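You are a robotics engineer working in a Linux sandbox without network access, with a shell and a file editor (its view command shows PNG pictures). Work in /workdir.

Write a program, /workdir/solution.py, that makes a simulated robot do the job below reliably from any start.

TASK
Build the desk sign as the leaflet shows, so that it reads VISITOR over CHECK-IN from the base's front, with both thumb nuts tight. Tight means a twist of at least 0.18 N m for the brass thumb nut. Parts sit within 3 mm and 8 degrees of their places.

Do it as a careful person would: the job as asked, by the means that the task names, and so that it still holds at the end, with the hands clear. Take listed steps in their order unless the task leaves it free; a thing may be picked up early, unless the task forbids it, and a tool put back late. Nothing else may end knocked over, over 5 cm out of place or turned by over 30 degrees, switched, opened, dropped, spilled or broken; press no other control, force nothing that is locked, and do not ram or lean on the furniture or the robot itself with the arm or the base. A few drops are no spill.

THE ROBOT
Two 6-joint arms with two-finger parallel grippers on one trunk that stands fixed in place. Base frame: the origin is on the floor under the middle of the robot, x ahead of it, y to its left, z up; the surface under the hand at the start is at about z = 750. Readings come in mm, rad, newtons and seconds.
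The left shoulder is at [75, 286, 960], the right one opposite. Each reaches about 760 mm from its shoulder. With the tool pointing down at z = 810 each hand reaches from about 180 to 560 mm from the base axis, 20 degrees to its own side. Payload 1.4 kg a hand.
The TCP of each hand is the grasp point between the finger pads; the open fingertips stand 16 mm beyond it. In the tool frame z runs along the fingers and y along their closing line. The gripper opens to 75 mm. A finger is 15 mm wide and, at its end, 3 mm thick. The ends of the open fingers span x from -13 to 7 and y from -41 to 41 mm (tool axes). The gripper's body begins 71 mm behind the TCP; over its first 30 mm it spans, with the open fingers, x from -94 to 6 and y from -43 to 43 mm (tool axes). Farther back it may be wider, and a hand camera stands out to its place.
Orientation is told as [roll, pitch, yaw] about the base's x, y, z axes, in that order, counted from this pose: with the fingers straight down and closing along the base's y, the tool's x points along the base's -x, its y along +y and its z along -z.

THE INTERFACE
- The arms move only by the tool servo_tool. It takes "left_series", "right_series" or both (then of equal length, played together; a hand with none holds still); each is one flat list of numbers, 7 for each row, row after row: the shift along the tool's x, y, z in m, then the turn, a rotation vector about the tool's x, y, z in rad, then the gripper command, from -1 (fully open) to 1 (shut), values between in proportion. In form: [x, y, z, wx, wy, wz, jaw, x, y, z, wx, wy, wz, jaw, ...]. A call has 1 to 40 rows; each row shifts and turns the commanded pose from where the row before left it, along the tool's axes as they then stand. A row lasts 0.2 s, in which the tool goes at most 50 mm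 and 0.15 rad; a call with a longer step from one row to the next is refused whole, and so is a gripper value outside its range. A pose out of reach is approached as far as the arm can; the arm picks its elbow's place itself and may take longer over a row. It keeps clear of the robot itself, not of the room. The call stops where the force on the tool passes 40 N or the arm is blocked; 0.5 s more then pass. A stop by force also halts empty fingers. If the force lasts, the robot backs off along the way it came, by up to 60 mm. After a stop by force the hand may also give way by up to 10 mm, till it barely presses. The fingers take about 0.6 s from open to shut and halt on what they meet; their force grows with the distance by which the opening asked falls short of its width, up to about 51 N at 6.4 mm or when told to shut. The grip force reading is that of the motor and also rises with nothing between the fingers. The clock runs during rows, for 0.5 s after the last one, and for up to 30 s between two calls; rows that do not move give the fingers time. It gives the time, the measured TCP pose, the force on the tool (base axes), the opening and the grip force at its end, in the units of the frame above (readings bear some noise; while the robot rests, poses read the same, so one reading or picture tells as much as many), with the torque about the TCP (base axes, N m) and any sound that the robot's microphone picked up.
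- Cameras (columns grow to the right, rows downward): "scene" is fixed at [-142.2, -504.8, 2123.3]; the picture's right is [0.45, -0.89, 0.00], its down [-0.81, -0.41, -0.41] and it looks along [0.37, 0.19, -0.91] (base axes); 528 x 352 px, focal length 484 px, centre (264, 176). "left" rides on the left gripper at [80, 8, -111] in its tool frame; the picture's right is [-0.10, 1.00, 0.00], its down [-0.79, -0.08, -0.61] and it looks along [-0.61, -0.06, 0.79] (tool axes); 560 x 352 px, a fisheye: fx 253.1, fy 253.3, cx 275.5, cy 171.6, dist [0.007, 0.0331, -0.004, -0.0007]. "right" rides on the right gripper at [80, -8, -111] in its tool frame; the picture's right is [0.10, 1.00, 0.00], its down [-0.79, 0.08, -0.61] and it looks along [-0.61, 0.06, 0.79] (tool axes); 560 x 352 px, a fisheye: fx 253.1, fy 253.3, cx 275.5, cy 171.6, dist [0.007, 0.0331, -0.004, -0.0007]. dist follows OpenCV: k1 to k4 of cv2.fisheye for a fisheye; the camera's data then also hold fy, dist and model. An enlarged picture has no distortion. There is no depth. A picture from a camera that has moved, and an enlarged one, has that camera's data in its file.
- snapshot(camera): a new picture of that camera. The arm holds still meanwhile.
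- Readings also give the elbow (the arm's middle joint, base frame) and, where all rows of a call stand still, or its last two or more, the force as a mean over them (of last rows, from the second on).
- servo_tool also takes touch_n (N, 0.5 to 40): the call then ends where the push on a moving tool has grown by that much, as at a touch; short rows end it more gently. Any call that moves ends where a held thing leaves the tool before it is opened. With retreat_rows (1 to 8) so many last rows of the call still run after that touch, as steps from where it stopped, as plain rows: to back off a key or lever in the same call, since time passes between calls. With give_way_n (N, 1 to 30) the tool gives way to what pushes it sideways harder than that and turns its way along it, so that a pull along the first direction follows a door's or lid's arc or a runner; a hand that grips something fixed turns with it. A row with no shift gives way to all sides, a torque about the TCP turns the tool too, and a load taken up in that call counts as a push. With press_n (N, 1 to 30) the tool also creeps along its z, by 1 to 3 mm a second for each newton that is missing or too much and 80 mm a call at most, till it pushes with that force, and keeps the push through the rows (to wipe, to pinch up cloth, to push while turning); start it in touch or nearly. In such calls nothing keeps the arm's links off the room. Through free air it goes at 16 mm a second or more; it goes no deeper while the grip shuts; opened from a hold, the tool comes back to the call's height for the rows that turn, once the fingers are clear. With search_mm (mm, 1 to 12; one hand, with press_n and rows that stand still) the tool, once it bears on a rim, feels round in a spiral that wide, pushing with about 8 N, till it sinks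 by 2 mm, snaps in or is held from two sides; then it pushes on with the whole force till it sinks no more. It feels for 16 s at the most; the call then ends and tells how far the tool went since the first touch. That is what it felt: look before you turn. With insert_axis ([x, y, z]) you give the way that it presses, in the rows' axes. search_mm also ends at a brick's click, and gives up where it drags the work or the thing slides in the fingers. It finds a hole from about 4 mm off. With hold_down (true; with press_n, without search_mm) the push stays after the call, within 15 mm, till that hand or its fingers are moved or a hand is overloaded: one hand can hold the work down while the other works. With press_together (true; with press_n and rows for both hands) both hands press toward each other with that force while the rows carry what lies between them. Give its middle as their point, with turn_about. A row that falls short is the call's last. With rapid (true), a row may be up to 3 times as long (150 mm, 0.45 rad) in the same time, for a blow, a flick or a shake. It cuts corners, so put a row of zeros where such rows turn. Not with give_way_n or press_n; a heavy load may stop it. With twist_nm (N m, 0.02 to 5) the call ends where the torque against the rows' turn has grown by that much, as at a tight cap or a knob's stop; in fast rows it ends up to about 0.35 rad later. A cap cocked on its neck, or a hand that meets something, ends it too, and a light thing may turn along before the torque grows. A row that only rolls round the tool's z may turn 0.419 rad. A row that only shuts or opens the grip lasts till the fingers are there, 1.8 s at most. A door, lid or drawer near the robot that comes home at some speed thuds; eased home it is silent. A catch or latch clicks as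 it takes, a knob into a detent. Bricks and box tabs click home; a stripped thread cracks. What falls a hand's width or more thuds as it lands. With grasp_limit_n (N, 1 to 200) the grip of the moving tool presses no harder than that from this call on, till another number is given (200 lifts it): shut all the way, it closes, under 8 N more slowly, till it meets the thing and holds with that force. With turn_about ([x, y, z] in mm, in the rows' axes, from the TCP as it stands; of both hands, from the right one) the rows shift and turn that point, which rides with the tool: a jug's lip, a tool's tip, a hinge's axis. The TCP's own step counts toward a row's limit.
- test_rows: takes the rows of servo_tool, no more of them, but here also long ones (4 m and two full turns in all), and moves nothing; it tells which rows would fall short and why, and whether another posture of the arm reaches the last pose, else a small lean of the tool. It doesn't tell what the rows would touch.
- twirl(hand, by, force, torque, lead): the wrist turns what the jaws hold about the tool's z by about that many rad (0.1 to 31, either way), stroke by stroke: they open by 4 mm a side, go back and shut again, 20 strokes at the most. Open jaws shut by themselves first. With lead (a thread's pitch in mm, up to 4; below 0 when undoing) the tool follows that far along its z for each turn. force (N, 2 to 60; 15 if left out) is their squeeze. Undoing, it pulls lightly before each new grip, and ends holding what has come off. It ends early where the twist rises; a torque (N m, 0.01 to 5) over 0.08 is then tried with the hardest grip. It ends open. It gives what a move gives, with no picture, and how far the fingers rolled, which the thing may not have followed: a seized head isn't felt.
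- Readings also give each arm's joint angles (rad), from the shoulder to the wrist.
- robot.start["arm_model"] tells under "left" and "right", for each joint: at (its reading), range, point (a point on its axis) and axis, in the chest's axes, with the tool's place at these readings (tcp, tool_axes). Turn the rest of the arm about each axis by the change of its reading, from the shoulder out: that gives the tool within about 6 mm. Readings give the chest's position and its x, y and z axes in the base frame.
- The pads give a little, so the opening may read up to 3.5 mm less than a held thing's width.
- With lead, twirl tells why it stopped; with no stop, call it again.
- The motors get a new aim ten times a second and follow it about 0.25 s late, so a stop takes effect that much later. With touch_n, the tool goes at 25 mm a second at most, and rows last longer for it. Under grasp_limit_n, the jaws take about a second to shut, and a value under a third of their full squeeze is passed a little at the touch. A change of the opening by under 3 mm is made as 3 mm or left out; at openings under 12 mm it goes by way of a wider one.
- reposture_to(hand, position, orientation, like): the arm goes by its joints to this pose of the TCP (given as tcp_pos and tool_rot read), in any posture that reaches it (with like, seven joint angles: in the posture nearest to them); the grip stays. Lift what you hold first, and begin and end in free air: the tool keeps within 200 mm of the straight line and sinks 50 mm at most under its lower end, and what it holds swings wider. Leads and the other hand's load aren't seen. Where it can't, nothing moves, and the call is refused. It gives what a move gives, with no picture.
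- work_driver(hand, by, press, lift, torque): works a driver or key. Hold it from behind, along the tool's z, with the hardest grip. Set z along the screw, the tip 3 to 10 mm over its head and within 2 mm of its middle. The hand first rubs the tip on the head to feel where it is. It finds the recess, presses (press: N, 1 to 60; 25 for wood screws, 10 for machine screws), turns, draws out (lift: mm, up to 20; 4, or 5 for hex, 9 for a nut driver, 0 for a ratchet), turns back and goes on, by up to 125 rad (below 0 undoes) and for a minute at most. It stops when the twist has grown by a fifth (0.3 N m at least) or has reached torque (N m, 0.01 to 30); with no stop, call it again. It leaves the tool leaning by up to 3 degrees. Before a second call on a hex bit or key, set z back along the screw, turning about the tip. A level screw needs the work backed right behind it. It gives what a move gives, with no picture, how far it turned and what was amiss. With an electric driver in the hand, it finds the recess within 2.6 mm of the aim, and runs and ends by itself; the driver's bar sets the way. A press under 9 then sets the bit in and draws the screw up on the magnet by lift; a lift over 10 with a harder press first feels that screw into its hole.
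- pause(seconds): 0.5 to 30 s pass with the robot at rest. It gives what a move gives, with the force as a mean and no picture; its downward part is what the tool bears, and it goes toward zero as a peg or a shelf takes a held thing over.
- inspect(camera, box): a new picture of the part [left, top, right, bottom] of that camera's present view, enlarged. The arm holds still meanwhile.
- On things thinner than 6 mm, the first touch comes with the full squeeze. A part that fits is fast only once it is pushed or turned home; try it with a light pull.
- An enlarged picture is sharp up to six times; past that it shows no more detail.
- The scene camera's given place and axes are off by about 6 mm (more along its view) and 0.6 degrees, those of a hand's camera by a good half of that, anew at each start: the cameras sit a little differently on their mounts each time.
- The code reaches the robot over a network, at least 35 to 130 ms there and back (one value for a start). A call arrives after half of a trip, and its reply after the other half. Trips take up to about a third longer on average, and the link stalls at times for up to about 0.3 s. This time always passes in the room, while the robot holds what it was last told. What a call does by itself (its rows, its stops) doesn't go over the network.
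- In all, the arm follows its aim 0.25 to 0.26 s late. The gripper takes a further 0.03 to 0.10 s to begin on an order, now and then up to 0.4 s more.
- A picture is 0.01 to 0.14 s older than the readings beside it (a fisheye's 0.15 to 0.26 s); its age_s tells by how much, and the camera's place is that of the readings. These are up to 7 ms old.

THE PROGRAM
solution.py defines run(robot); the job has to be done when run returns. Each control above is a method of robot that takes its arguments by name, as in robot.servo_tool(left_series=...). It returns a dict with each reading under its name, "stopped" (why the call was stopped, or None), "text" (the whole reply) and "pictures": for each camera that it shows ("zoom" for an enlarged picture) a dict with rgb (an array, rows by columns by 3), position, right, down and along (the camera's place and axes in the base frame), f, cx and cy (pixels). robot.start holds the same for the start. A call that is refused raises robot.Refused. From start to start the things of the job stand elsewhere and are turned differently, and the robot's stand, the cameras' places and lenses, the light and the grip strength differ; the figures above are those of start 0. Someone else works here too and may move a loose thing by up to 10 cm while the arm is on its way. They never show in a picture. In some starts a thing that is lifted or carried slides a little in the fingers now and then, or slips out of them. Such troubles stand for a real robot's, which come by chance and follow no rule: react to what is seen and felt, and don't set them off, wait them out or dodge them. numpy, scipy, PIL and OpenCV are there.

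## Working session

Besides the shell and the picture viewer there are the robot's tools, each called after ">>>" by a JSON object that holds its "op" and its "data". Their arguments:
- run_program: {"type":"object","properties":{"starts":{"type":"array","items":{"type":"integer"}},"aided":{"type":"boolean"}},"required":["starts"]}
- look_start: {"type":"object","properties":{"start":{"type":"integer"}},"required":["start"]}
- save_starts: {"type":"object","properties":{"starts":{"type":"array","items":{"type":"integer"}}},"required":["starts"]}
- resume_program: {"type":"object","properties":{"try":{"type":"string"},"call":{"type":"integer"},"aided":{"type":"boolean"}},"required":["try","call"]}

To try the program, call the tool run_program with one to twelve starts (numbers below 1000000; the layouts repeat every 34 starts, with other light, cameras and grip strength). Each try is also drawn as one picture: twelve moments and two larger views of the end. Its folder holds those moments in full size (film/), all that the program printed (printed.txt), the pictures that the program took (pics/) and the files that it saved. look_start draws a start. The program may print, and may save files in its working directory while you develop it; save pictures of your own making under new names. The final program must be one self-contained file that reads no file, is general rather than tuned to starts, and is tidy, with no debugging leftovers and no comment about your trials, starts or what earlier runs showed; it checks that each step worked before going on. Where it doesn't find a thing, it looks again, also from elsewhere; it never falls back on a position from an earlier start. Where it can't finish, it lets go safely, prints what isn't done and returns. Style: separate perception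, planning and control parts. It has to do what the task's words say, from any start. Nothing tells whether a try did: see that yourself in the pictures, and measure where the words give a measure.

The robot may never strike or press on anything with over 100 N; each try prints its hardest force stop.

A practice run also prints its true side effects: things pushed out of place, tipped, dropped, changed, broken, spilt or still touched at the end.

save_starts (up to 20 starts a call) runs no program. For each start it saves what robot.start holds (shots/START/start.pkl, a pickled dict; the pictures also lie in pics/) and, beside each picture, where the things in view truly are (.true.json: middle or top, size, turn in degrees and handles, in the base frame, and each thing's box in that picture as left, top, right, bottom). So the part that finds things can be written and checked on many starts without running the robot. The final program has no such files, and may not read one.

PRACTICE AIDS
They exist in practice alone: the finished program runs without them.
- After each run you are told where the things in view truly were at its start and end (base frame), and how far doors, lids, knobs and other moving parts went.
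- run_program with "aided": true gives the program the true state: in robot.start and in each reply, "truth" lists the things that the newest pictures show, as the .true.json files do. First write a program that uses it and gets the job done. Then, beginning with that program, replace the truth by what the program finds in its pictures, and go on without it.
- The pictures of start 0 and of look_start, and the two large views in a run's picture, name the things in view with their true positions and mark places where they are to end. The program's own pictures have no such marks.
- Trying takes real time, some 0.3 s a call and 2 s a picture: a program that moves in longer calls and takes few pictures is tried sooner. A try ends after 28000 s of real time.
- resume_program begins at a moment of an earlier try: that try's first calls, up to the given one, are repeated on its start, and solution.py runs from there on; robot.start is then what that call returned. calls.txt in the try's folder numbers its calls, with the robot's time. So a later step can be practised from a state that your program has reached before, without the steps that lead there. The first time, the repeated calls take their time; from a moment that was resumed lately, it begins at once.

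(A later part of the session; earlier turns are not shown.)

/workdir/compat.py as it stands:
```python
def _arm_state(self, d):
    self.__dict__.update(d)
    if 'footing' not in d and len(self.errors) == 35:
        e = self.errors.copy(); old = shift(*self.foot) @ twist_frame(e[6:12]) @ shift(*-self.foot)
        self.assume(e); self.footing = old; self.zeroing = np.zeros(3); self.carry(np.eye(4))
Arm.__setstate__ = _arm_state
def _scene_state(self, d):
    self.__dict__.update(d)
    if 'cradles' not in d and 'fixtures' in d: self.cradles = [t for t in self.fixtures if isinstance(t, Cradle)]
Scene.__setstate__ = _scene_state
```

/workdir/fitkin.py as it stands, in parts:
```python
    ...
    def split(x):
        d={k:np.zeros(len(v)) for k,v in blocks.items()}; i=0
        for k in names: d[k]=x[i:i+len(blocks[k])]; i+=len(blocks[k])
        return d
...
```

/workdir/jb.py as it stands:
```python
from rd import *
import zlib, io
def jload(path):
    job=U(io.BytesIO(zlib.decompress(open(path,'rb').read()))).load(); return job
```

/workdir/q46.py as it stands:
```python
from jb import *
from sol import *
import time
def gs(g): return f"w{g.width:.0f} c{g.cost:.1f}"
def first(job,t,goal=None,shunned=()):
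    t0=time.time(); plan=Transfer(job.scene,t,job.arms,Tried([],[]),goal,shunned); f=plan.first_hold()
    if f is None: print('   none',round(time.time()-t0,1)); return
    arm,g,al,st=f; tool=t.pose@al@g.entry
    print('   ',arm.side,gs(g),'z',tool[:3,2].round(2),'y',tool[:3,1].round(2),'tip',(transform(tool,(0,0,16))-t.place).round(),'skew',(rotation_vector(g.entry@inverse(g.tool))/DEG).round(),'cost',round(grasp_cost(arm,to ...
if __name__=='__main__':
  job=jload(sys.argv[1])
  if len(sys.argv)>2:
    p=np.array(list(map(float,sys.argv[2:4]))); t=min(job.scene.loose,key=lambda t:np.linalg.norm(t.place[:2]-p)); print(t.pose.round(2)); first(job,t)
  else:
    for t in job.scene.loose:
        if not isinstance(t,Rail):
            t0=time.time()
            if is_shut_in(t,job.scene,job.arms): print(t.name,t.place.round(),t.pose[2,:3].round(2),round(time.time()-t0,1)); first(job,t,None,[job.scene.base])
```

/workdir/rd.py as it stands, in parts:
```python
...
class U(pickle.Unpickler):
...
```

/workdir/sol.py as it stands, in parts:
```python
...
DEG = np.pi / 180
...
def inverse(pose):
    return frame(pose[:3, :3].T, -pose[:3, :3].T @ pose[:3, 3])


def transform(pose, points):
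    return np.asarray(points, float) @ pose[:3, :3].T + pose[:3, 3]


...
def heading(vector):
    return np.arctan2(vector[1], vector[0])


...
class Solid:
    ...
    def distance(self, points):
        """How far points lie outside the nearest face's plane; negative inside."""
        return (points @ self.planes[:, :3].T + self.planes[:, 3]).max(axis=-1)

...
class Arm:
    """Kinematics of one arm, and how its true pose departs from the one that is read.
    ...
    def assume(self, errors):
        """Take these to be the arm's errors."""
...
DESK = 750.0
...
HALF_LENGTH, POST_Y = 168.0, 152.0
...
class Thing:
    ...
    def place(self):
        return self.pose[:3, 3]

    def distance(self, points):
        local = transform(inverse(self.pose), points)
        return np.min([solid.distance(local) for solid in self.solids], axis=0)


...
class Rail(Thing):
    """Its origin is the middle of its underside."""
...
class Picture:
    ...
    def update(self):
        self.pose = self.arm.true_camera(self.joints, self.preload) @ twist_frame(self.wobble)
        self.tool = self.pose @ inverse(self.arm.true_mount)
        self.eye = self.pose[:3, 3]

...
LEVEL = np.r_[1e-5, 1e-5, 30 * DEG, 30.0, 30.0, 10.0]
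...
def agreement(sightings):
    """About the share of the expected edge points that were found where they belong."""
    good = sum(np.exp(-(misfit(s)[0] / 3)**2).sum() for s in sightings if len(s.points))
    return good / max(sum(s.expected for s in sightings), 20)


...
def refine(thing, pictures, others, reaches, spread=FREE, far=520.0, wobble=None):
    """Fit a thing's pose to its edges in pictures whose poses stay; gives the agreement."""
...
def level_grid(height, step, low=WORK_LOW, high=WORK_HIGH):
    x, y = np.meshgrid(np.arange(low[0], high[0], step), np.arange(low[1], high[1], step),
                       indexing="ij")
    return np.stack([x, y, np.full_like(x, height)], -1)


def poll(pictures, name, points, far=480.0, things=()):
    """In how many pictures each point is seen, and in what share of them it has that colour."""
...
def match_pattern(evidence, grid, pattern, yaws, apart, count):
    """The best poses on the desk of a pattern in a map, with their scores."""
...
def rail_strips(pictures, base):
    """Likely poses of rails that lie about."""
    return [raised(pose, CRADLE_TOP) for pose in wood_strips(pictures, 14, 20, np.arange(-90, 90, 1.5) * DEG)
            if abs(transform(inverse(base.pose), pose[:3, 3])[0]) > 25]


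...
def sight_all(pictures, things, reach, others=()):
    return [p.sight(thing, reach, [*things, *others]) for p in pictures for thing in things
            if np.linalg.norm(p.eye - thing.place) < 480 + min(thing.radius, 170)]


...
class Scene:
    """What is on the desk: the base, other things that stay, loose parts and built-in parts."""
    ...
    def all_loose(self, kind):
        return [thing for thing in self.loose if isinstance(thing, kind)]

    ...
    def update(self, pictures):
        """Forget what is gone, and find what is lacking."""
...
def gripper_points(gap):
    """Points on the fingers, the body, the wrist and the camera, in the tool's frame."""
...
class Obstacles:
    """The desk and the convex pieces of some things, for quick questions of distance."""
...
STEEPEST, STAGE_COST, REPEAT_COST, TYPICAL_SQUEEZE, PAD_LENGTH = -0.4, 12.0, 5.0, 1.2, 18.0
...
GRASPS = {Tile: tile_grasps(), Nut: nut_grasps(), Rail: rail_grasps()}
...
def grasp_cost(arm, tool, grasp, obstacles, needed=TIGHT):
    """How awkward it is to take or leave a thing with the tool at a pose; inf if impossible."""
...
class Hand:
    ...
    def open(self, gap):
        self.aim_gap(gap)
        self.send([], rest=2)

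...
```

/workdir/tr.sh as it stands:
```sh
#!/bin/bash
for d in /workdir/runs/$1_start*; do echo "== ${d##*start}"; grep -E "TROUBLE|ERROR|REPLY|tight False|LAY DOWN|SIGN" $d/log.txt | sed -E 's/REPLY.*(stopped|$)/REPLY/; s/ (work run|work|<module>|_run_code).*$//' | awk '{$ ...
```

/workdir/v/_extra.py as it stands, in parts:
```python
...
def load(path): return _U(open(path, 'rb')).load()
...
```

```bash
cd /workdir && cat rd.py | head -20; cat > q55.py <<'E'
from jb import *
from sol import *
import sol
d=U(open(sys.argv[1],'rb')).load(); sc=d['scene']; pics=d['survey']
print(len(pics),[t.place.round() for t in sc.all_loose(Rail)])
for pose in rail_strips(pics,sc.base):
    rails=[Rail(pose,s) for s in (False,True)]
    fits=[refine(r,pics,[sc.base],(8,5,3,2),LEVEL,650) for r in rails]
    print(pose[:3,3].round(),round(heading(pose[:3,0])/DEG,1),np.round(fits,2),[r.place.round(1) for r in rails])
def pattern(x,y):
    across,along=np.abs(x)-14,np.abs(y)-HALF_LENGTH
    return ((1.0,(across<0)&(along<0)),(-0.8,(np.abs(across-11)<9)&(along<0)),(-0.2,(across<0)&(np.abs(along-11)<9)))
grid=level_grid(DESK+20,2.0)
nv,ns=poll(pics,'wood',grid); v,s=poll(pics,'wood',grid,750.)
ev=(2*np.where(nv>0,ns,s)-1)*(v>0)
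for sc_,p in match_pattern(ev,grid,pattern,np.arange(-90,90,1.5)*DEG,(24,300),10): print(round(sc_,2),p[:2,3],round(heading(p[:3,0])/DEG,1))
cv2.imwrite('v/a.png',cv2.resize(((ev[::-1,::-1]+1)*127).astype('u1'),None,fx=1.5,fy=1.5))
E
python q55.py runs/044_start217/survey0.pkl
```

```text
from off import *
import glob
import sol as S
exec(open("/workdir/compat.py").read())
class U(pickle.Unpickler):
    def find_class(s,m,n): return getattr(sol,n) if hasattr(sol,n) and m in('sol','__main__','solution') else super().find_class(m,n)
    def persistent_load(s,n): return getattr(sol,n)
def sload(s):
    return U(open(sorted(glob.glob(f'runs/*_start{s}/survey*.pkl'))[-1],'rb')).load()
def tletter(s,place):
    T=[t for t in truth(s%34) if 'tile' in t['name']]; t=min(T,key=lambda t:np.linalg.norm(place-t['centre']))
    if np.linalg.norm(place-t['centre'])>18: return None,None
    return ('-' if 'dash' in t['name'] else t['name'].split()[1].upper()),t
if __name__=='__main__':
    ims=[]
    for s in map(int,sys.argv[1:]):
        D=sload(s); sc=D['scene']
        for t,pose,p in D['reads']:
            seen=Tile(pose); f=refine(seen,[p],sc.things(t),(4,2),np.r_[[1*DEG]*3,2.,2.,1.]); v,d=face_view(p,seen.pose,sc.things(t))
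            im=np.zeros((200,130,3),'u1')
22 [array([ 454., -150.,  764.])]
[ 454. -150.  764.] 0.0 [0.75 0.29] [array([ 454.2, -150.3,  763.6]), array([ 454.2, -150.3,  760.4])]
[ 516. -150.  764.] 0.0 [0.56 0.81] [array([ 516.3, -150.4,  767. ]), array([ 516.1, -150.5,  763.8])]
[ 608. -294.  764.] 0.0 [0.12 0.07] [array([ 608.8, -289.4,  772.5]), array([ 612.3, -292.8,  765.6])]
[ 256. -762.  764.] -90.0 [0.18 0.15] [array([ 261. , -764.8,  751.1]), array([ 247.7, -753.3,  781.5])]
[ 154. -330.  764.] 0.0 [0.15 0.15] [array([ 153.9, -326.2,  764. ]), array([ 153.7, -327.2,  764.6])]
[ 388. -846.  764.] -90.0 [0.01 0.06] [array([ 383.1, -846. ,  763.4]), array([ 381.4, -857.4,  767.6])]
[152. 302. 764.] 0.0 [0.16 0.1 ] [array([150.8, 302.7, 760.6]), array([154.3, 302.8, 764. ])]
[ 142. -630.  764.] -3.0 [0.25 0.1 ] [array([ 141.3, -635.2,  752.8]), array([ 145.1, -630.8,  762.5])]
1.88 [ 454. -150.] 0.0
1.75 [ 516. -150.] 0.0
1.22 [ 354. -150.] 0.0
0.95 [ 608. -294.] 0.0
0.78 [ 256. -762.] -90.0
0.73 [ 154. -330.] 0.0
0.71 [ 388. -846.] -90.0
0.67 [152. 302.] 0.0
0.67 [ 142. -630.] -3.0
0.63 [346. 466.] 87.0
```

```bash
cd /workdir && cat > q56.py <<'E'
from q46 import *
from collections import Counter
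job=jload(sys.argv[1]); p=np.array(list(map(float,sys.argv[2:4]))); t=min(job.scene.loose,key=lambda t:np.linalg.norm(t.place[:2]-p))
lf=[f for f in job.scene.fixtures if isinstance(f,Leaflet)][0]
print('in leaflet frame',transform(inverse(lf.pose),t.corners).round().min(0),transform(inverse(lf.pose),t.corners).round().max(0))
others=job.scene.things(t); arm=job.arms[0]
res=[]
for name,things in (('all',others),('no leaflet',[o for o in others if o is not lf]),('no rails',[o for o in others if not isinstance(o,(Rail,Cradle))])):
    ob=Obstacles(things); n=0; best=[]
    for g in GRASPS[type(t)]:
        for al in t.aliases:
            tool=t.pose@al@g.entry
            if tool[2,2]>STEEPEST: continue
            c=grasp_cost(arm,tool,g,ob)
            if np.isfinite(c):
                n+=1; pts=transform(tool,gripper_points(g.gap)); d=lf.distance(pts); k=d.argmin()
                best.append((round(d.min(),1),gripper_points(g.gap)[k].round(),g.width,tool[:3,2].round(2),tool[:3,0].round(2),round(c,1)))
    print(name,n)
    if name=='no leaflet':
        for b in sorted(best,key=lambda b:-b[0])[:8]: print('  ',b)
E
python q56.py runs/044_start217/job0308.pkl 584 -360; sed -n 2,34p runs/044_start218/log.txt | grep Tile | cut -c1-80; grep -m3 -n "TROUBLE" runs/044_start218/log.txt | cut -c1-200; ./tr.sh 044 | grep -v "tight False" | cut -c1-150 | grep -v "no way to take"
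```

```text
in leaflet frame [ -10. -246.    0.] [  42. -211.   12.]
all 0
no leaflet 24
   (1.2, array([-8., 27., 16.]), 30.0, array([ 0.64, -0.05, -0.77]), array([-0.76,  0.06, -0.64]), 3.3)
   (1.2, array([-8., 27., 16.]), 30.0, array([ 0.64, -0.05, -0.77]), array([-0.76,  0.06, -0.64]), 3.3)
   (-0.9, array([-8., 27., 16.]), 30.0, array([ 0.5 , -0.04, -0.87]), array([-0.86,  0.07, -0.5 ]), 2.8)
   (-0.9, array([-8., 27., 16.]), 30.0, array([ 0.5 , -0.04, -0.87]), array([-0.86,  0.07, -0.5 ]), 2.8)
   (-2.5, array([-8., 27., 16.]), 30.0, array([ 0.34, -0.03, -0.94]), array([-0.94,  0.07, -0.34]), 2.6)
   (-2.5, array([-8., 27., 16.]), 30.0, array([ 0.34, -0.03, -0.94]), array([-0.94,  0.07, -0.34]), 2.6)
   (-3.9, array([-8., 27., 16.]), 30.0, array([ 0.64, -0.05, -0.77]), array([-0.76,  0.06, -0.64]), 3.3)
   (-3.9, array([-8., 27., 16.]), 30.0, array([ 0.64, -0.05, -0.77]), array([-0.76,  0.06, -0.64]), 3.3)
no rails 0
   Tile [205.1 134.3 774. ] z[0. 0. 1.] yaw-34
   Tile [307.6 204.2 774. ] z[ 0. -0.  1.] yaw-40
   Tile [ 147.6 -537.9  774. ] z[ 0. -0.  1.] yaw-124
   Tile [ 178.2 -488.2  774. ] z[-0.  0.  1.] yaw75
   Tile [349.3  49.7 778.8] z[ 0. -0.  1.] yaw-0
   Tile [ 201.6 -248.   774. ] z[-0.  0.  1.] yaw90
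   Tile [267.1 215.6 774. ] z[ 0. -0.  1.] yaw-180
   Tile [ 423.1 -602.2  778.5] z[0. 0. 1.] yaw-1
   Tile [ 456.3 -670.   774. ] z[-0.  0.  1.] yaw-117
   Tile [526.8  96.3 774. ] z[-0. -0.  1.] yaw107
   Tile [ 422.3 -629.   797.6] z[-0.  1.  0.] yaw177
   Tile [492.3  14.7 774. ] z[0. 0. 1.] yaw-35
   Tile [ 348.3 -550.5  778.6] z[-0. -0.  1.] yaw-0
   Tile [349.5 101.9 778.8] z[-0.  0.  1.] yaw-1
   Tile [424.8 101.7 778.5] z[-0.  0.  1.] yaw-0
   Tile [ 492.4 -620.9  774. ] z[-0.  0.  1.] yaw-129
   74.9 #46  pick right Tile@[ 202 -248  774] [ 201.6 -248.   774. ] z[-0.  0.  
  109.8 #48   confirm Tile@[ 202 -245  775] fit 0.96 [-0.   0.  -0.7  0.6  2.7  
314: 1026.6 #498 TROUBLE a tile can't be made out Tile@[ 423 -602  779] < study tile_with put_tile work run
== 204
== 208
 #491 TROUBLE a tile is not where it was None < pick handle advance fetch put_tile
 #896 REPLY
 #896 TROUBLE the right arm stopped: stopped in row 6 (right hand): the held thing left the tool; the commanded pose is now the measured one None < se
== 209
 #853 TROUBLE the nut has turned in the fingers None < yaws start_nut
 #983 REPLY
 #983 TROUBLE the left arm stopped: stopped in row 14 (left hand): the held thing left the tool; the commanded pose is now the measured one None < sen
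== 210
 #559 TROUBLE a tile can't be made out Tile@[ 496 -476 774] < study tile_with put_tile
 #690 TROUBLE tile R doesn't sit in its slot TileR@[ 310 -303 844] < check_tiles put_tile
== 211
== 212
== 215
 #580 TROUBLE the fingers don't get around a tile None < pick handle advance fetch put_tile
 #891 REPLY
 #891 TROUBLE the right arm stopped: stopped in row 10 (right hand): the held thing left the tool; the commanded pose is now the measured one None < s
== 217
 #299 TROUBLE a tile is not where it was None < pick handle advance fetch put_tile
== 218
 #498 TROUBLE a tile can't be made out Tile@[ 423 -602 779] < study tile_with put_tile
== 222
 #243 TROUBLE the fingers don't get around a tile None < pick handle advance tile_with put_tile
== 226
== 228
```

```bash
cd /workdir && cat > q57.py <<'E'
from jb import *
from sol import *
import sol,time,glob
def fresh(path):
    d=U(open(path,'rb')).load(); pics=d['survey'][:22]; arms=d['arms']
    surveys={arms['right']:[],arms['left']:[]}
    for a in surveys: a.assume(Arm.TYPICAL)
    for p in pics:
        p.wobble=np.zeros(6); p.response=None; p.masks={}; p.update(); surveys[p.arm].append(p)
    return surveys
if __name__=='__main__':
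  for path in sys.argv[1:]:
    s=fresh(path); t0=time.time(); sc=Scene(s); pics=sum(s.values(),[])
    def ag(t): return agreement(sight_all(pics,[t],2,sc.things(t)))
    print(path.split('/')[1],[len(sc.all_loose(k)) for k in (Rail,Tile,Nut)],'rails',[round(ag(t),2) for t in sc.all_loose(Rail)],'tiles',sorted((round(ag(t),2),int(t.place[2])) for t in sc.all_loose(Tile))[:3],'nuts',[round(ag(t),2) for t in sc.all_loose(Nut)],round(time.time()-t0),flush=True)
E
sed -i 's/np.float64//' q57.py; python q57.py runs/044_start217/survey0.pkl runs/044_start218/survey0.pkl runs/042_start134/survey0.pkl 2>&1 | sed 's/np.float64//g'; sed -n 2,30p runs/042_start134/log.txt | grep -c Tile; grep -n "search\|survey" runs/042_start134/log.txt | head -5 | cut -c1-150; grep -m1 " now" runs/042_start134/log.txt | cut -c1-400
```

```text
044_start217 [1, 15, 2] rails [0.75] tiles [(0.65, 773), (0.74, 773), (0.77, 773)] nuts [0.8, 0.84] 58
044_start218 [2, 16, 2] rails [0.81, 0.9] tiles [(0.27, 797), (0.7, 773), (0.76, 778)] nuts [0.86, 0.84] 47
042_start134 [2, 14, 2] rails [0.87, 0.86] tiles [(0.76, 778), (0.77, 774), (0.79, 773)] nuts [0.91, 0.87] 41
16
1:    0.0 #0  survey
314: 1022.6 #516  search Tile None
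315: 1022.6 #516  survey
317: 1097.8 #562  search Tile None
318: 1097.8 #562  survey
 1097.8 #562  now ['Rail@[ 503 -300  764]', 'TileT@[405 111 774]', 'TileO@[ 688 -668  774]', 'TileR@[666  47 774]', 'Nut@[ 379 -606  771]', 'Nut@[374 -52 771]']
```

```bash
cd /workdir && wc -l src/*.py && cat src/60_scene.py
```

```text
    36 src/00_head.py
   121 src/10_geometry.py
   156 src/20_arm.py
   329 src/30_shapes.py
   224 src/40_picture.py
   156 src/45_adjust.py
   368 src/50_find.py
    79 src/55_letters.py
   198 src/60_scene.py
   232 src/70_plan.py
   440 src/75_grasps.py
   237 src/80_hand.py
   319 src/85_skills.py
   257 src/90_worker.py
   219 src/95_job.py
  3371 total


# ======================================================================================
# Perception: the scene
# ======================================================================================

PART_COUNTS = {Tile: len(LOWER_ROW + UPPER_ROW), Nut: 2, Rail: 2}
ON_SPOT = np.r_[1e-5, 1e-5, 1 * DEG, 3.0, 3.0, 1.0]


class Scene:
    """What is on the desk: the base, other things that stay, loose parts and built-in parts."""

    def __init__(self, surveys):
        """Fit the arms and all things to the pictures of both arms, the leading arm's first."""
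        fingers, bases = zip(*(calibrate_arm(arm, pictures) for arm, pictures in surveys.items()))
        if None in bases:
            raise Trouble("the base is not seen")
        self.base, self.loose, self.built = bases[0], [], []
        for arm, base in zip(surveys, bases):
            arm.carry(self.base.pose @ inverse(base.pose))
        pictures = sum(surveys.values(), [])
        for picture in pictures:
            picture.update()
        self.trays = find_trays(pictures)
        self.fixtures = [*self.trays, *filter(None, [find_leaflet(pictures, self.base)])]
        self.loose += find_rails(pictures, self.base)
        self.loose += find_loose(Tile, pictures, self.things())
        fitted = [self.base, *self.loose]
        for reach in (3, 2):
            sightings = sight_all(pictures, fitted, reach, self.fixtures)
            adjust([*fingers, *sightings], {thing: resting(thing) for thing in fitted}, list(surveys))
        self.loose += find_loose(Nut, pictures, self.things())
        for tile in self.all_loose(Tile):
            guess_face(tile, pictures, self.things(tile))
        self.stand = Stand(np.eye(4))
        refine(self.stand, pictures, [], (20, 10, 5, 3), ON_LEVEL, 1500)
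        self.extent = ConvexHull(np.concatenate(
            [thing.corners for thing in [self.base, *self.trays, *self.loose]])[:, :2]).equations
        self.cradles = [self._cradle_under(rail) for rail in self.all_loose(Rail)]
        self.fixtures += [self.stand, *self.cradles]

    def _cradle_under(self, rail):
        yaw = np.arctan(np.tan(heading(rail.pose[:3, 0])))
        return Cradle(frame(rot_z(yaw), (*rail.place[:2], DESK)) @ shift(Cradle.lanes[not rail.slotted], 0, 0))

    def things(self, *without):
        return [t for t in [self.base, *self.fixtures, *self.loose, *self.built] if t not in without]

    def all_loose(self, kind):
        return [thing for thing in self.loose if isinstance(thing, kind)]

    def lacks(self, kind):
        return sum(isinstance(thing, kind) for thing in self.things()) < PART_COUNTS[kind]

    def in_the_way(self):
        """The loose things that lie where the sign is being built."""
        room = Solid.box((-36, -HALF_LENGTH - 2, BASE_TOP - 2), (36, HALF_LENGTH + 2, POST_TIP))
        return [t for t in self.loose if room.distance(transform(inverse(self.base.pose), t.corners)).min() < 0]

    def on_posts(self, thing):
        """Whether a post passes through a thing."""
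        axes = np.array([(*post, height) for post in Base.posts for height in np.arange(BASE_TOP, POST_TIP + 1, 2)])
        return not isinstance(thing, Tile) and thing.distance(transform(self.base.pose, axes)).min() < 0

    def neighbours(self, thing):
        """The loose tiles and nuts near a thing, the nearest first."""
        near = [t for t in self.loose if t is not thing and not isinstance(t, Rail) and thing.distance(t.place) < 110]
        return sorted(near, key=lambda other: thing.distance(other.place))

    def forget(self, thing):
        self.loose = [t for t in self.loose if t is not thing]
        self.built = [t for t in self.built if t is not thing]

    def loosen(self, thing):
        self.forget(thing)
        self.loose.append(thing)

    def build_in(self, thing, pose):
        self.forget(thing)
        self.built.append(thing)
        thing.pose = pose

    def gone(self, pictures, views):
        """The loose things whose colour is missing where they should be."""
        def is_gone(thing):
            core = transform(thing.pose, thing.core)
            count, share = poll(pictures, thing.colour, core, 400.0, self.things(thing))
            return count.mean() >= 0.8 * views and share[count > 0].mean() < 0.55

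        return [thing for thing in self.loose if is_gone(thing)]

    def update(self, pictures):
        """Forget what is gone, and find what is lacking."""
        for thing in self.gone(pictures, 2):
            self.forget(thing)
        for slotted in {True, False} - {thing.slotted for thing in self.things() if isinstance(thing, Rail)}:
            arguments = Rail(None, slotted), pictures, self.base, self.things()
            self.loose += find_on_posts(*arguments) or find_stray_rail(*arguments)
        for tile in self._find_new(Tile, pictures):
            guess_face(tile, pictures, self.things())
            self.loose.append(tile)
        if self.lacks(Nut):
            self.loose += find_on_posts(Nut(None), pictures, self.base, self.things())
            self.loose += self._find_new(Nut, pictures)

    def _find_new(self, kind, pictures):
        """The tiles, or the nuts, that lie on the desk or on the sign and aren't known yet."""
        def is_borne(thing):
            return (thing.corners[:, 2].min() < DESK + 35
                    or any(part.distance(thing.place) < thing.radius for part in [self.base, *self.built]))

        heights = LOW_SPOTS + HIGH_SPOTS if self.built else LOW_SPOTS
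        found = find_loose(kind, pictures, self.things(), least=0.45, wobble=UNSURE, heights=heights)
        for thing in found:
            thing.pose = grounded(thing)
        return list(filter(is_borne, found))

    def find_sign(self, pictures):
        """Find the base anew; what is built on it goes along."""
        sign = [self.base, *self.built]
        places = [inverse(self.base.pose) @ thing.pose for thing in sign]

        def move_to(pose):
            for thing, place in zip(sign, places):
                thing.pose = pose @ place

        def fit_from(pose):
            for reach in (14, 8, 4, 2):
                move_to(pose)
                fit, pose = refine(self.base, pictures, self.built, [reach], ON_LEVEL, 650), self.base.pose
            return fit, pose

        starts = [base.pose for base in (self.base, find_base(pictures)) if base is not None]
        move_to(max(map(fit_from, starts), key=lambda result: result[0])[1])

    def confirm(self, thing, pictures):
        """Whether close pictures show a loose thing about where it was; if so, correct its place."""
        yaw_shows = np.hypot(*thing.pose[:2, 2]) if isinstance(thing, Nut) else 1.0
        seen, spread = copy.copy(thing), np.r_[1e-5, 1e-5, 1e-5 + 6 * DEG * yaw_shows, 9.0, 9.0, 0.5]
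        fit = refine(seen, pictures, self.things(thing), (7, 4, 2), spread, wobble=UNSURE)
        turn, move = np.linalg.norm(difference(thing.pose, seen.pose).reshape(2, 3), axis=1)
        if fit < 0.5 or turn > 12 * DEG or move > 10:
            return False
        thing.pose = seen.pose
        return True

    def expected(self, thing, host, picture, suspect=None):
        """The pose that a part of the sign should have for the camera that took this picture. The
        host tells it; if too little of that shows, the base or a rail other than the suspect one."""
        guides = [part for part in [*self.built[::-1], self.base] if isinstance(part, (Base, Rail))]
        for guide in dict.fromkeys(part for part in [host, *guides] if part is not suspect):
            seen = copy.copy(guide)
            if refine(seen, [picture], self.things(guide), (4, 2, 1), ON_SPOT) > 0.3:
                return seen.pose @ inverse(guide.pose) @ thing.pose
        raise Trouble("the sign is not seen where it should be", self.base)

    def as_seen(self, host, picture):
        """A copy of the base or of a built-in rail, placed as it lies for that camera."""
        seen = copy.copy(host)
        seen.pose = self.expected(host, host, picture)
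        return seen

    def sits(self, tile, host, picture):
        """Whether a built-in tile shows its letter at the right place; None if it can't be seen."""
        offset = letter_offset(tile.letter, self.expected(tile, host, picture), picture, self.things(tile))
        return None if offset is None else bool(np.all(np.abs(offset) <= (2.5, 5.0)))

    def rise(self, thing, point, host, picture):
        """How far a point of a built-in part is seen over its place; inf if the part isn't there."""
        seen = copy.copy(thing)
        seen.pose = expected = self.expected(thing, host, picture, suspect=thing)
        lever = max(np.linalg.norm(point), 60.0)
        spread = np.r_[2.0 / lever, 1 * DEG, 0.5 / lever, 0.5, 2.0, 3.0]
        fit = refine(seen, [picture], self.things(thing), (6, 3, 1.5), spread)
        return (transform(seen.pose, point) - transform(expected, point))[2] if fit > 0.4 else np.inf


def find_in_hand(thing, grip, picture, others):
    """Where a held thing is in the tool's frame. It may have slid along the pads; the farther,
    the better that has to explain the picture."""
    def fit_from(slide, reaches, scale):
        thing.pose = picture.tool @ twist_frame(slide) @ grip
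        turn, aside = thing.slack
        spread = np.r_[turn, scale * DEG, turn, scale, aside, scale]
        fit = refine(thing, [picture], others, reaches, spread_along(picture.tool, spread))
        change = difference(picture.tool @ grip, thing.pose)
        turned, moved = np.linalg.norm(change[:3]) / DEG, np.linalg.norm(change[3:])
        return fit - thing.steadiness * (turned + moved) - 0.025 * scale, fit, thing.pose

    found = [fit_from(np.zeros(6), (3, 2, 1), 1.0)]
    if found[0][1] < 0.7:
        found += [fit_from(np.array([0, turn * DEG, 0, x, 0, z]), (6, 3, 2, 1), 3.0)
                  for turn in (0, -15, 15) for x, z in ((0, 0), (-6, 0), (6, 0), (0, -6), (0, 6), (0, 12))]
    _, fit, thing.pose = max(found, key=lambda result: result[0])
    if fit < 0.35:
        raise Trouble(f"{thing.name} is not seen in the hand")
    return inverse(picture.tool) @ thing.pose
```

```bash
cd /workdir && cat src/95_job.py && cat src/90_worker.py
```

```text
# ======================================================================================
# The job
# ======================================================================================

class Job(Worker):
    """The leaflet's steps. Each is checked; it is due until it has passed, and again if the
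    part that it built in turns out not to be there."""

    MOST_TROUBLES, CLEARING = 10, "making room"

    def __init__(self, robot):
        super().__init__(robot)
        self.passed, self.troubles = {}, Counter()
        self.steps = [("finding the parts", self.get_bearings), (self.CLEARING, self.clear_site),
                      *self.row_steps(LOWER_ROW, "lower"), ("the slotted rail", self.put_rail, True),
                      *self.row_steps(UPPER_ROW, "upper"), ("the top rail", self.put_rail, False)]
        for side, post in zip(("right", "left"), Base.posts):
            self.steps += [(f"starting the {side} nut", self.start_nut, post),
                           (f"tightening the {side} nut", self.tighten_nut, post)]

    def row_steps(self, row, name):
        return [(f"tile {letter} in slot {index + 1} of the {name} row", self.put_tile, row, index)
                for index, letter in enumerate(row)]

    def steps_due(self):
        return [step for step in self.steps
                if step[0] not in self.passed or self.passed[step[0]] not in [None, *self.scene.built]]

    def host_of(self, row):
        return next(thing for thing in [self.scene.base, *self.scene.built] if getattr(thing, "row", "") == row)

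    def tiles_in(self, host):
        seats = np.array([Slot(host, index).seat[:3, 3] for index in range(len(host.row))])
        return [thing for thing in self.scene.built if np.linalg.norm(seats - thing.place, axis=1).min() < 5]

    def clear_site(self):
        """Move the tiles and nuts that the sign would shut in, unless that keeps failing."""
        if self.troubles[self.CLEARING] >= 4:
            return
        for thing in self.scene.neighbours(self.scene.base):
            if not settled(thing.pose)[1]:
                self.study(thing)
            if is_shut_in(thing, self.scene, self.arms):
                self.handle(thing, shunned=[self.scene.base])

    def tile_with(self, letter, goal):
        """A loose tile with this letter; tiles that can't be read where they lie are moved."""
        def effort(tile):
            return np.linalg.norm(tile.place - self.scene.base.place)

        for _ in range(8):
            if not any(tile.letter == letter for tile in self.scene.all_loose(Tile)):
                self.read_letters(self.scene.all_loose(Tile))
            found, unread = ([t for t in self.scene.all_loose(Tile) if t.letter == k] for k in (letter, None))
            if found:
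                return min(found, key=effort)
            if unread:
                tile = min(unread, key=effort)
                self.study(tile)
                self.read_letters([tile])
                if tile.letter is None:
                    self.advance(tile, goal, direct=False)
            elif self.scene.lacks(Tile):
                self.search(Tile)
            else:
                for tile in self.scene.all_loose(Tile):
                    tile.letter = None
        raise Trouble(f"no tile {letter} is found")

    def put_tile(self, row, index):
        host, hand = self.host_of(row), self.hands["right"]
        slots = [Slot(host, index, side) for side in (-1, 1)]
        for tile in self.tiles_in(host):
            if (tile.place - slots[0].seat[:3, 3]) @ host.pose[:3, 1] < 0:
                self.scene.loosen(tile)
        obstacles = Obstacles(self.scene.things(*self.scene.all_loose(Tile), *self.scene.in_the_way()))

        @functools.lru_cache(maxsize=None)
        def goal(arm, grasp):
            return min(slot.cost(arm, grasp, obstacles) for slot in slots) if arm is hand.arm else np.inf

        tile = self.tile_with(row[index], goal)
        self.fetch(tile, goal)
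        seating = Seating(hand, host, index, self.scene)
        self.reach(hand, seating.tool(Seating.HIGH))
        seating.run()
        self.scene.build_in(tile, Slot(host, index).seat)
        hand.release()
        self.check_tiles([tile], host)
        self.trust(tile)
        return tile

    def check_tiles(self, tiles, host):
        """See from the front that these tiles show their letters and sit in their slots."""
        used, doubts = {tile: [] for tile in tiles}, Counter()
        while used:
            hand, shown = self.look_at([face_target(tile, eyes) for tile, eyes in used.items() if doubts[tile] < 5])
            if not shown:
                tile = next(iter(used))
                raise Trouble(f"tile {tile.letter} doesn't sit in its slot", tile)
            for tile, *_ in shown:
                picture = hand.zoom(transform(tile.pose, box_corners((-20, -40, -34), (20, 40, 24))))
                used[tile].append(picture.eye)
                sits = self.scene.sits(tile, host, picture)
                doubts[tile] += 1 if sits is None else 2
                if sits:
                    del used[tile]

    def put_rail(self, slotted):
        """Check the row of tiles once more, and cover it."""
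        hand, base = self.hands["right"], self.scene.base
        if not any(rail.slotted == slotted for rail in self.scene.all_loose(Rail)):
            self.search(Rail)
            raise Trouble("a rail is not found")
        host = self.host_of(LOWER_ROW if slotted else UPPER_ROW)
        self.check_tiles(self.tiles_in(host), host)
        rail = next(rail for rail in self.scene.all_loose(Rail) if rail.slotted == slotted)
        seat = base.pose @ shift(0, 0, rail.seat)
        obstacles = Obstacles(self.scene.things(rail, *self.scene.in_the_way()))

        def goal(arm, grasp):
            return rail_cost(arm, grasp, rail, base, obstacles) if arm is hand.arm else np.inf

        if np.abs(rail.corners - transform(seat, rail.solids[0].corners)).max() > 2.5:
            self.fetch(rail, goal)
            mounting = Mounting(hand, self.scene)
            self.reach(hand, mounting.beside(15))
            mounting.run()
            hand.release()
        self.scene.build_in(rail, seat)
        if not all(self.is_down(rail, np.array([*post, rail.height]), post) for post in Base.posts):
            raise Trouble("the rail doesn't sit on its seat", rail)
        self.trust(rail)
        return rail

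    def is_down(self, thing, point, post):
        """Whether a point of a part on a post is seen at its place, in one of a few views."""
        base, eyes = self.scene.base, []
        points = transform(base.pose, box_corners((-20, -20, 10), (20, 20, 150)) + (*post, 0))
        ahead = transform(thing.pose, point) - 22 * base.pose[:3, 0]
        for _ in range(3):
            hand, _ = self.look_at([Target(thing, ahead[None], -base.pose[:3, 0], (0.35, 1.0), eyes, 12 * DEG)])
            picture = hand.zoom(points)
            eyes.append(picture.eye)
            if abs(self.scene.rise(thing, point, base, picture)) < 2.5:
                return True
        return False

    def start_nut(self, post):
        tip = transform(self.scene.base.pose, (*post, POST_TIP))
        if not self.scene.all_loose(Nut):
            self.search(Nut)
            raise Trouble("a thumb nut is not found")
        nut = min(self.scene.all_loose(Nut), key=lambda nut: np.linalg.norm(nut.place - tip))
        if not self.scene.on_posts(nut):
            hand = self.fetch(nut, functools.lru_cache(maxsize=None)(functools.partial(nut_cost, tip=tip)))
            threading = Threading(hand, post, self.scene)
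            self.reach(hand, threading.tool(NUT_HOVER, threading.yaws[0]))
            threading.run()
            hand.release()
        self.scene.build_in(nut, self.scene.base.pose @ shift(*post, POST_TIP))
        self.trust(nut)
        return nut

    def tighten_nut(self, post):
        seat = self.scene.base.pose @ shift(*post, NUT_SEAT)
        nut = min(self.scene.built, key=lambda thing: np.linalg.norm(thing.place - seat[:3, 3]))
        screwing = max((Screwing(hand, post, self.scene, nut) for hand in self.hands.values()),
                       key=lambda screwing: len(screwing.yaws) + 3 * (screwing.hand is self.active))
        screwing.hand.aim_gap(screwing.OPEN)
        self.reach(screwing.hand, screwing.above())
        screwing.run()
        screwing.hand.release()
        nut.pose = seat
        if not self.is_down(nut, np.zeros(3), post):
            raise Trouble("the nut doesn't sit on the rail")

    def work(self):
        """Do the steps that are due; gives the trouble at which it gives up, if any."""
        shaken = False
        while self.steps_due():
            name, action, *arguments = self.steps_due()[0]
            try:
                if shaken and self.scene is not None:
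                    self.recover()
                else:
                    self.passed[name] = action(*arguments)
                    self.tried = Tried([], [])
                shaken = False
            except Exception as trouble:
                self.troubles[name] += 1
                if self.troubles[name] >= self.MOST_TROUBLES:
                    return trouble
                bumped = isinstance(trouble, Bump) and self.scene and self.scene.base
                self.doubtful += filter(None, [getattr(trouble, "thing", None), bumped])
                shaken = True
        return None

    def leave(self):
        """Let go of what is held and take both hands out of the way."""
        for hand in (self.active, *self.hands.values()):
            try:
                if hand.held is not None:
                    self.free_hand()
                self.park(hand)
            except Exception as trouble:
                print(f"The {hand.side} hand stays where it is: {trouble}.")


def run(robot):
    job = Job(robot)
    trouble = job.work()
    job.leave()
    if trouble is None:
        print("The sign reads VISITOR over CHECK-IN, and both thumb nuts are tight.")
    else:
        print(f"Not done ({trouble}):", "; ".join(step[0] for step in job.steps_due()))


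# ======================================================================================
# Control: both hands at the desk
# ======================================================================================

class Worker:
    """Looks around and moves things. One hand works at a time; the other is parked."""

    def __init__(self, robot):
        self.hands = {side: Hand(robot, side) for side in ("right", "left")}
        self.arms = [hand.arm for hand in self.hands.values()]
        self.active, self.scene, self.lookouts = self.hands["right"], None, {}
        self.doubtful, self.stuck_with, self.surveys, self.tried = [], None, 0, Tried([], [])

    def park(self, hand):
        self._go(hand, read_posture(hand.arm, PARKED[hand.side]))

    def _go(self, hand, posture):
        gaps = {hand.gap, (1 - hand.jaw) / 2 * MAX_GAP} if hand.held is None else {hand.gap}
        points, route = np.concatenate([gripper_points(gap) for gap in set(map(round, gaps))]), [posture]
        if hand.held is not None:
            points = np.r_[points, load_points(hand.held, hand.grip)]
        if self.scene is not None:
            route = plan_route(hand.arm, hand.joints, posture, points, Obstacles(self.scene.things(hand.held)))
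        if route is None:
            raise Trouble(f"the {hand.side} arm finds no way")
        hand.follow(route, 0.6 * FAST if isinstance(hand.held, Rail) else FAST)

    def travel(self, hand, posture):
        if hand is not self.active:
            self.park(self.active)
            self.active = hand
        self._go(hand, posture)

    def reach(self, hand, tool):
        self.travel(hand, hand.posture_for(tool))
        hand.trim(tool, 5.0, 2)

    def survey(self):
        """Pictures of the whole desk, by arm."""
        pictures = {hand.arm: [] for hand in self.hands.values()}
        for hand in (self.hands["left"], self.hands["right"]):
            hand.aim_gap(MAX_GAP)
            for posture in survey_postures(hand.arm, self.surveys):
                self.travel(hand, posture)
                pictures[hand.arm].append(hand.look())
        self.surveys += 1
        return pictures

    def get_bearings(self):
        """Find all things, and with their help the arms' errors."""
        surveys = self.survey()
        for hand in self.hands.values():
            hand.arm.assume(Arm.TYPICAL)
            hand.white = balance_white(surveys[hand.arm])
            for picture in surveys[hand.arm]:
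                picture.white = hand.white
                picture.update()
        self.scene = Scene(surveys)
        for hand in self.hands.values():
            hand.lens.update()
            self.lookouts[hand] = Lookouts(hand.arm, hand.lens, self.scene.base)

    def look_at(self, targets):
        """Go where most of the targets can be seen; gives the hand and the targets in view."""
        def choice(hand):
            score, posture, shown = self.lookouts[hand].choose(targets, self.scene, hand.joints)
            return score - 2 * (hand is not self.active), hand, posture, shown

        if not targets:
            return self.active, []
        _, hand, posture, shown = max(map(choice, self.hands.values()), key=lambda found: found[0])
        if shown:
            hand.aim_gap(MAX_GAP)
            self.travel(hand, posture)
        return hand, shown

    def look_around(self, thing, place, count, size=None):
        """Pictures of a place from several sides; with a size, enlarged ones of that much."""
        pictures = []
        for _ in range(count):
            hand, shown = self.look_at([spot_target(thing, place, 6.0, [p.eye for p in pictures])])
            if shown:
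                pictures.append(hand.zoom(place + box_corners([-size] * 3, [size] * 3)) if size else hand.look())
        return pictures

    def search(self, kind, place=None):
        """Look for lacking things of a kind around a place, and then everywhere."""
        if place is not None and kind is not Rail:
            self.scene.update(self.look_around(None, np.r_[place[:2], DESK + 30], 5))
        if self.scene.lacks(kind):
            self.scene.update(sum(self.survey().values(), []))

    def study(self, thing):
        """Find out from close pictures how a tile or nut lies."""
        pictures = self.look_around(thing, thing.place, 3, thing.radius + 6)
        fit, found = fit_at(type(thing), pictures, thing.place, self.scene.things(thing), wobble=UNSURE)
        if fit < 0.5:
            raise Trouble(f"{thing.name} can't be made out", thing)
        thing.pose = found.pose_like(thing.pose)
        thing.pose = grounded(thing)

    def read_letters(self, tiles):
        """Read the letters of these tiles, as far as their faces can be seen."""
        used = {tile: [] for tile in tiles}
        while True:
            hand, shown = self.look_at([face_target(tile, eyes) for tile, eyes in used.items()
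                                        if tile.letter is None and len(eyes) < 4])
            if not shown:
                return
            for tile, *_ in shown:
                picture = hand.zoom(tile.corners)
                used[tile].append(picture.eye)
                letter, upside_down = read_face(tile, picture, self.scene.things(tile))
                if letter == "" or (letter and upside_down):
                    tile.pose = tile.pose @ HALF_TURNS[letter == ""]
                tile.letter = letter or None

    def pick(self, hand, thing, grasp):
        """Take a thing up, after making sure that it is still there."""
        def hover():
            tool = thing.pose @ grasp.entry
            hand.aim_gap(grasp.gap)
            self.reach(hand, backed(tool, leeway(hand.arm, tool, backed, APPROACHES)))

        self.tried.takings.append(thing.pose @ grasp.entry)
        hover()
        self.doubtful.append(thing)
        if not self.scene.confirm(thing, [hand.zoom(thing.corners, 90) if isinstance(thing, Nut) else hand.look()]):
            if not self.scene.confirm(thing, self.look_around(thing, thing.place, 2, thing.radius + 6)):
                raise Trouble(f"{thing.name} is not where it was")
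            hover()
        tool = thing.pose @ grasp.entry
        hand.line(backed(tool, 30))
        hand.trim(backed(tool, 30), 3.0, 2)
        hand.line(tool)
        if hand.trim(tool, 1.2) > 6:
            raise Trouble(f"the fingers don't get around {thing.name}")
        hand.take(thing, grasp)
        if self.scene.on_posts(thing):
            return Mounting(hand, self.scene).lift_off()
        hand.lift()
        try:
            hand.find_held(self.scene.things(thing))
        except Trouble:
            if hand.holds:
                hand.line(tool, pace=6)
                hand.release()
            raise

    def set_down(self, hand, plan, stage=None):
        """Leave the held thing on the desk."""
        thing = hand.held
        for _ in range(3):
            stage = stage or plan.stage_for(hand.arm, hand.grasp)
            tool = stage.release @ hand.grasp.tool
            self.tried.leavings.append(tool)
            self.reach(hand, raised(tool, leeway(hand.arm, tool, raised, LIFTS) or LIFTS[0]))
            hand.measure([self.scene.stand])
            tool = stage.release @ hand.grasp.tool
            if np.isfinite(grasp_cost(hand.arm, raised(tool, 3), hand.grasp, plan.obstacles, 0.0)):
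                break
            stage = None
        else:
            raise Trouble(f"{thing.name} can't be set down")
        hand.line(raised(tool, 4), pace=10)
        hand.trim(raised(tool, 4), 1.5, 1)
        hand.push([(raised(tool, -2), NO_FORCE)], hand.grip[:3, 3], 3)
        thing.pose = stage.rest
        hand.release()
        self.trust(thing)

    def lay_down(self, hand):
        """Leave the held thing on the bare desk, however it then comes to lie."""
        thing, grasp = hand.held, hand.grasp
        points = np.r_[gripper_points(grasp.gap), load_points(thing, hand.grip)]
        obstacles = Obstacles(self.scene.things(thing))
        axes = grasp.tool[:3, :3] if isinstance(thing, Rail) else FINGERS_DOWN
        for (_, spot), yaw in itertools.product(free_spots(self.scene, thing, ()), np.arange(0, 360, 30) * DEG):
            tool = frame(rot_z(yaw) @ axes, spot)
            tool = raised(tool, DESK + 8 - transform(tool, points)[:, 2].min())
            clear = obstacles.clearance(transform(tool, points)) > 7
            if clear and np.isfinite(grasp_cost(hand.arm, tool, grasp, obstacles)):
                self.reach(hand, raised(tool, leeway(hand.arm, tool, raised, LIFTS)))
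                hand.line(raised(tool, -7), pace=4)
                thing.pose = hand.tool @ hand.grip
                return hand.release()
        raise Trouble(f"there is no place for {thing.name}")

    def trust(self, thing):
        """A thing that was handled is where it is thought to be."""
        self.doubtful = [other for other in self.doubtful if other is not thing]

    def handle(self, thing, goal=None, direct=True, shunned=()):
        """Take a thing up, and leave it at a stage unless the grasp suits the goal. Gives
        whether it could be taken at all."""
        if isinstance(thing, Nut) or (isinstance(thing, Tile) and not settled(thing.pose)[1]):
            self.study(thing)
        plan = Transfer(self.scene, thing, self.arms, self.tried, goal, shunned)
        found = plan.first_hold(direct)
        if found is None:
            return False
        arm, grasp, alias, stage = found
        hand, thing.pose = self.hands[arm.side], thing.pose @ alias
        self.pick(hand, thing, grasp)
        if stage is not None:
            self.set_down(hand, plan, stage)
        return True

    def advance(self, thing, goal=None, direct=True):
        """Handle a thing, or else a neighbour that hinders the hand."""
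        if not (self.handle(thing, goal, direct)
                or any(self.handle(other, shunned=[thing]) for other in self.scene.neighbours(thing))):
            raise Trouble(f"there is no way to take {thing.name}", thing)

    def fetch(self, thing, goal):
        """Get a thing into a grasp that suits a goal; gives the hand that holds it."""
        for other in self.scene.in_the_way():
            if other is not thing and not self.scene.on_posts(other):
                self.advance(other)
        for _ in range(6):
            self.advance(thing, goal)
            if self.active.held is thing:
                return self.active
        raise Trouble(f"{thing.name} doesn't get into a suitable grasp", thing)

    def free_hand(self):
        """After a trouble: put down what is still held, unless it is on the posts, where it can
        stay, and get the hand clear."""
        hand, thing = self.active, self.active.held
        if thing is not None:
            thing.pose = hand.tool @ hand.grip
        if not hand.holds or self.scene.on_posts(thing):
            hand.release()
            hand.anchor()
        elif self.stuck_with is thing:
            self.lay_down(hand)
        else:
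            self.stuck_with = thing
            hand.relax()
            hand.lift()
            hand.anchor()
            self.set_down(hand, Transfer(self.scene, thing, [], self.tried))
        self.stuck_with = None

    def recover(self):
        """Get the hand clear and find again what may have moved."""
        self.free_hand()
        while self.doubtful:
            thing = self.doubtful[-1]
            if thing is self.scene.base:
                self.scene.find_sign(sum(self.survey().values(), []))
            else:
                self.scene.forget(thing)
                self.search(type(thing), thing.place)
            self.trust(thing)
```

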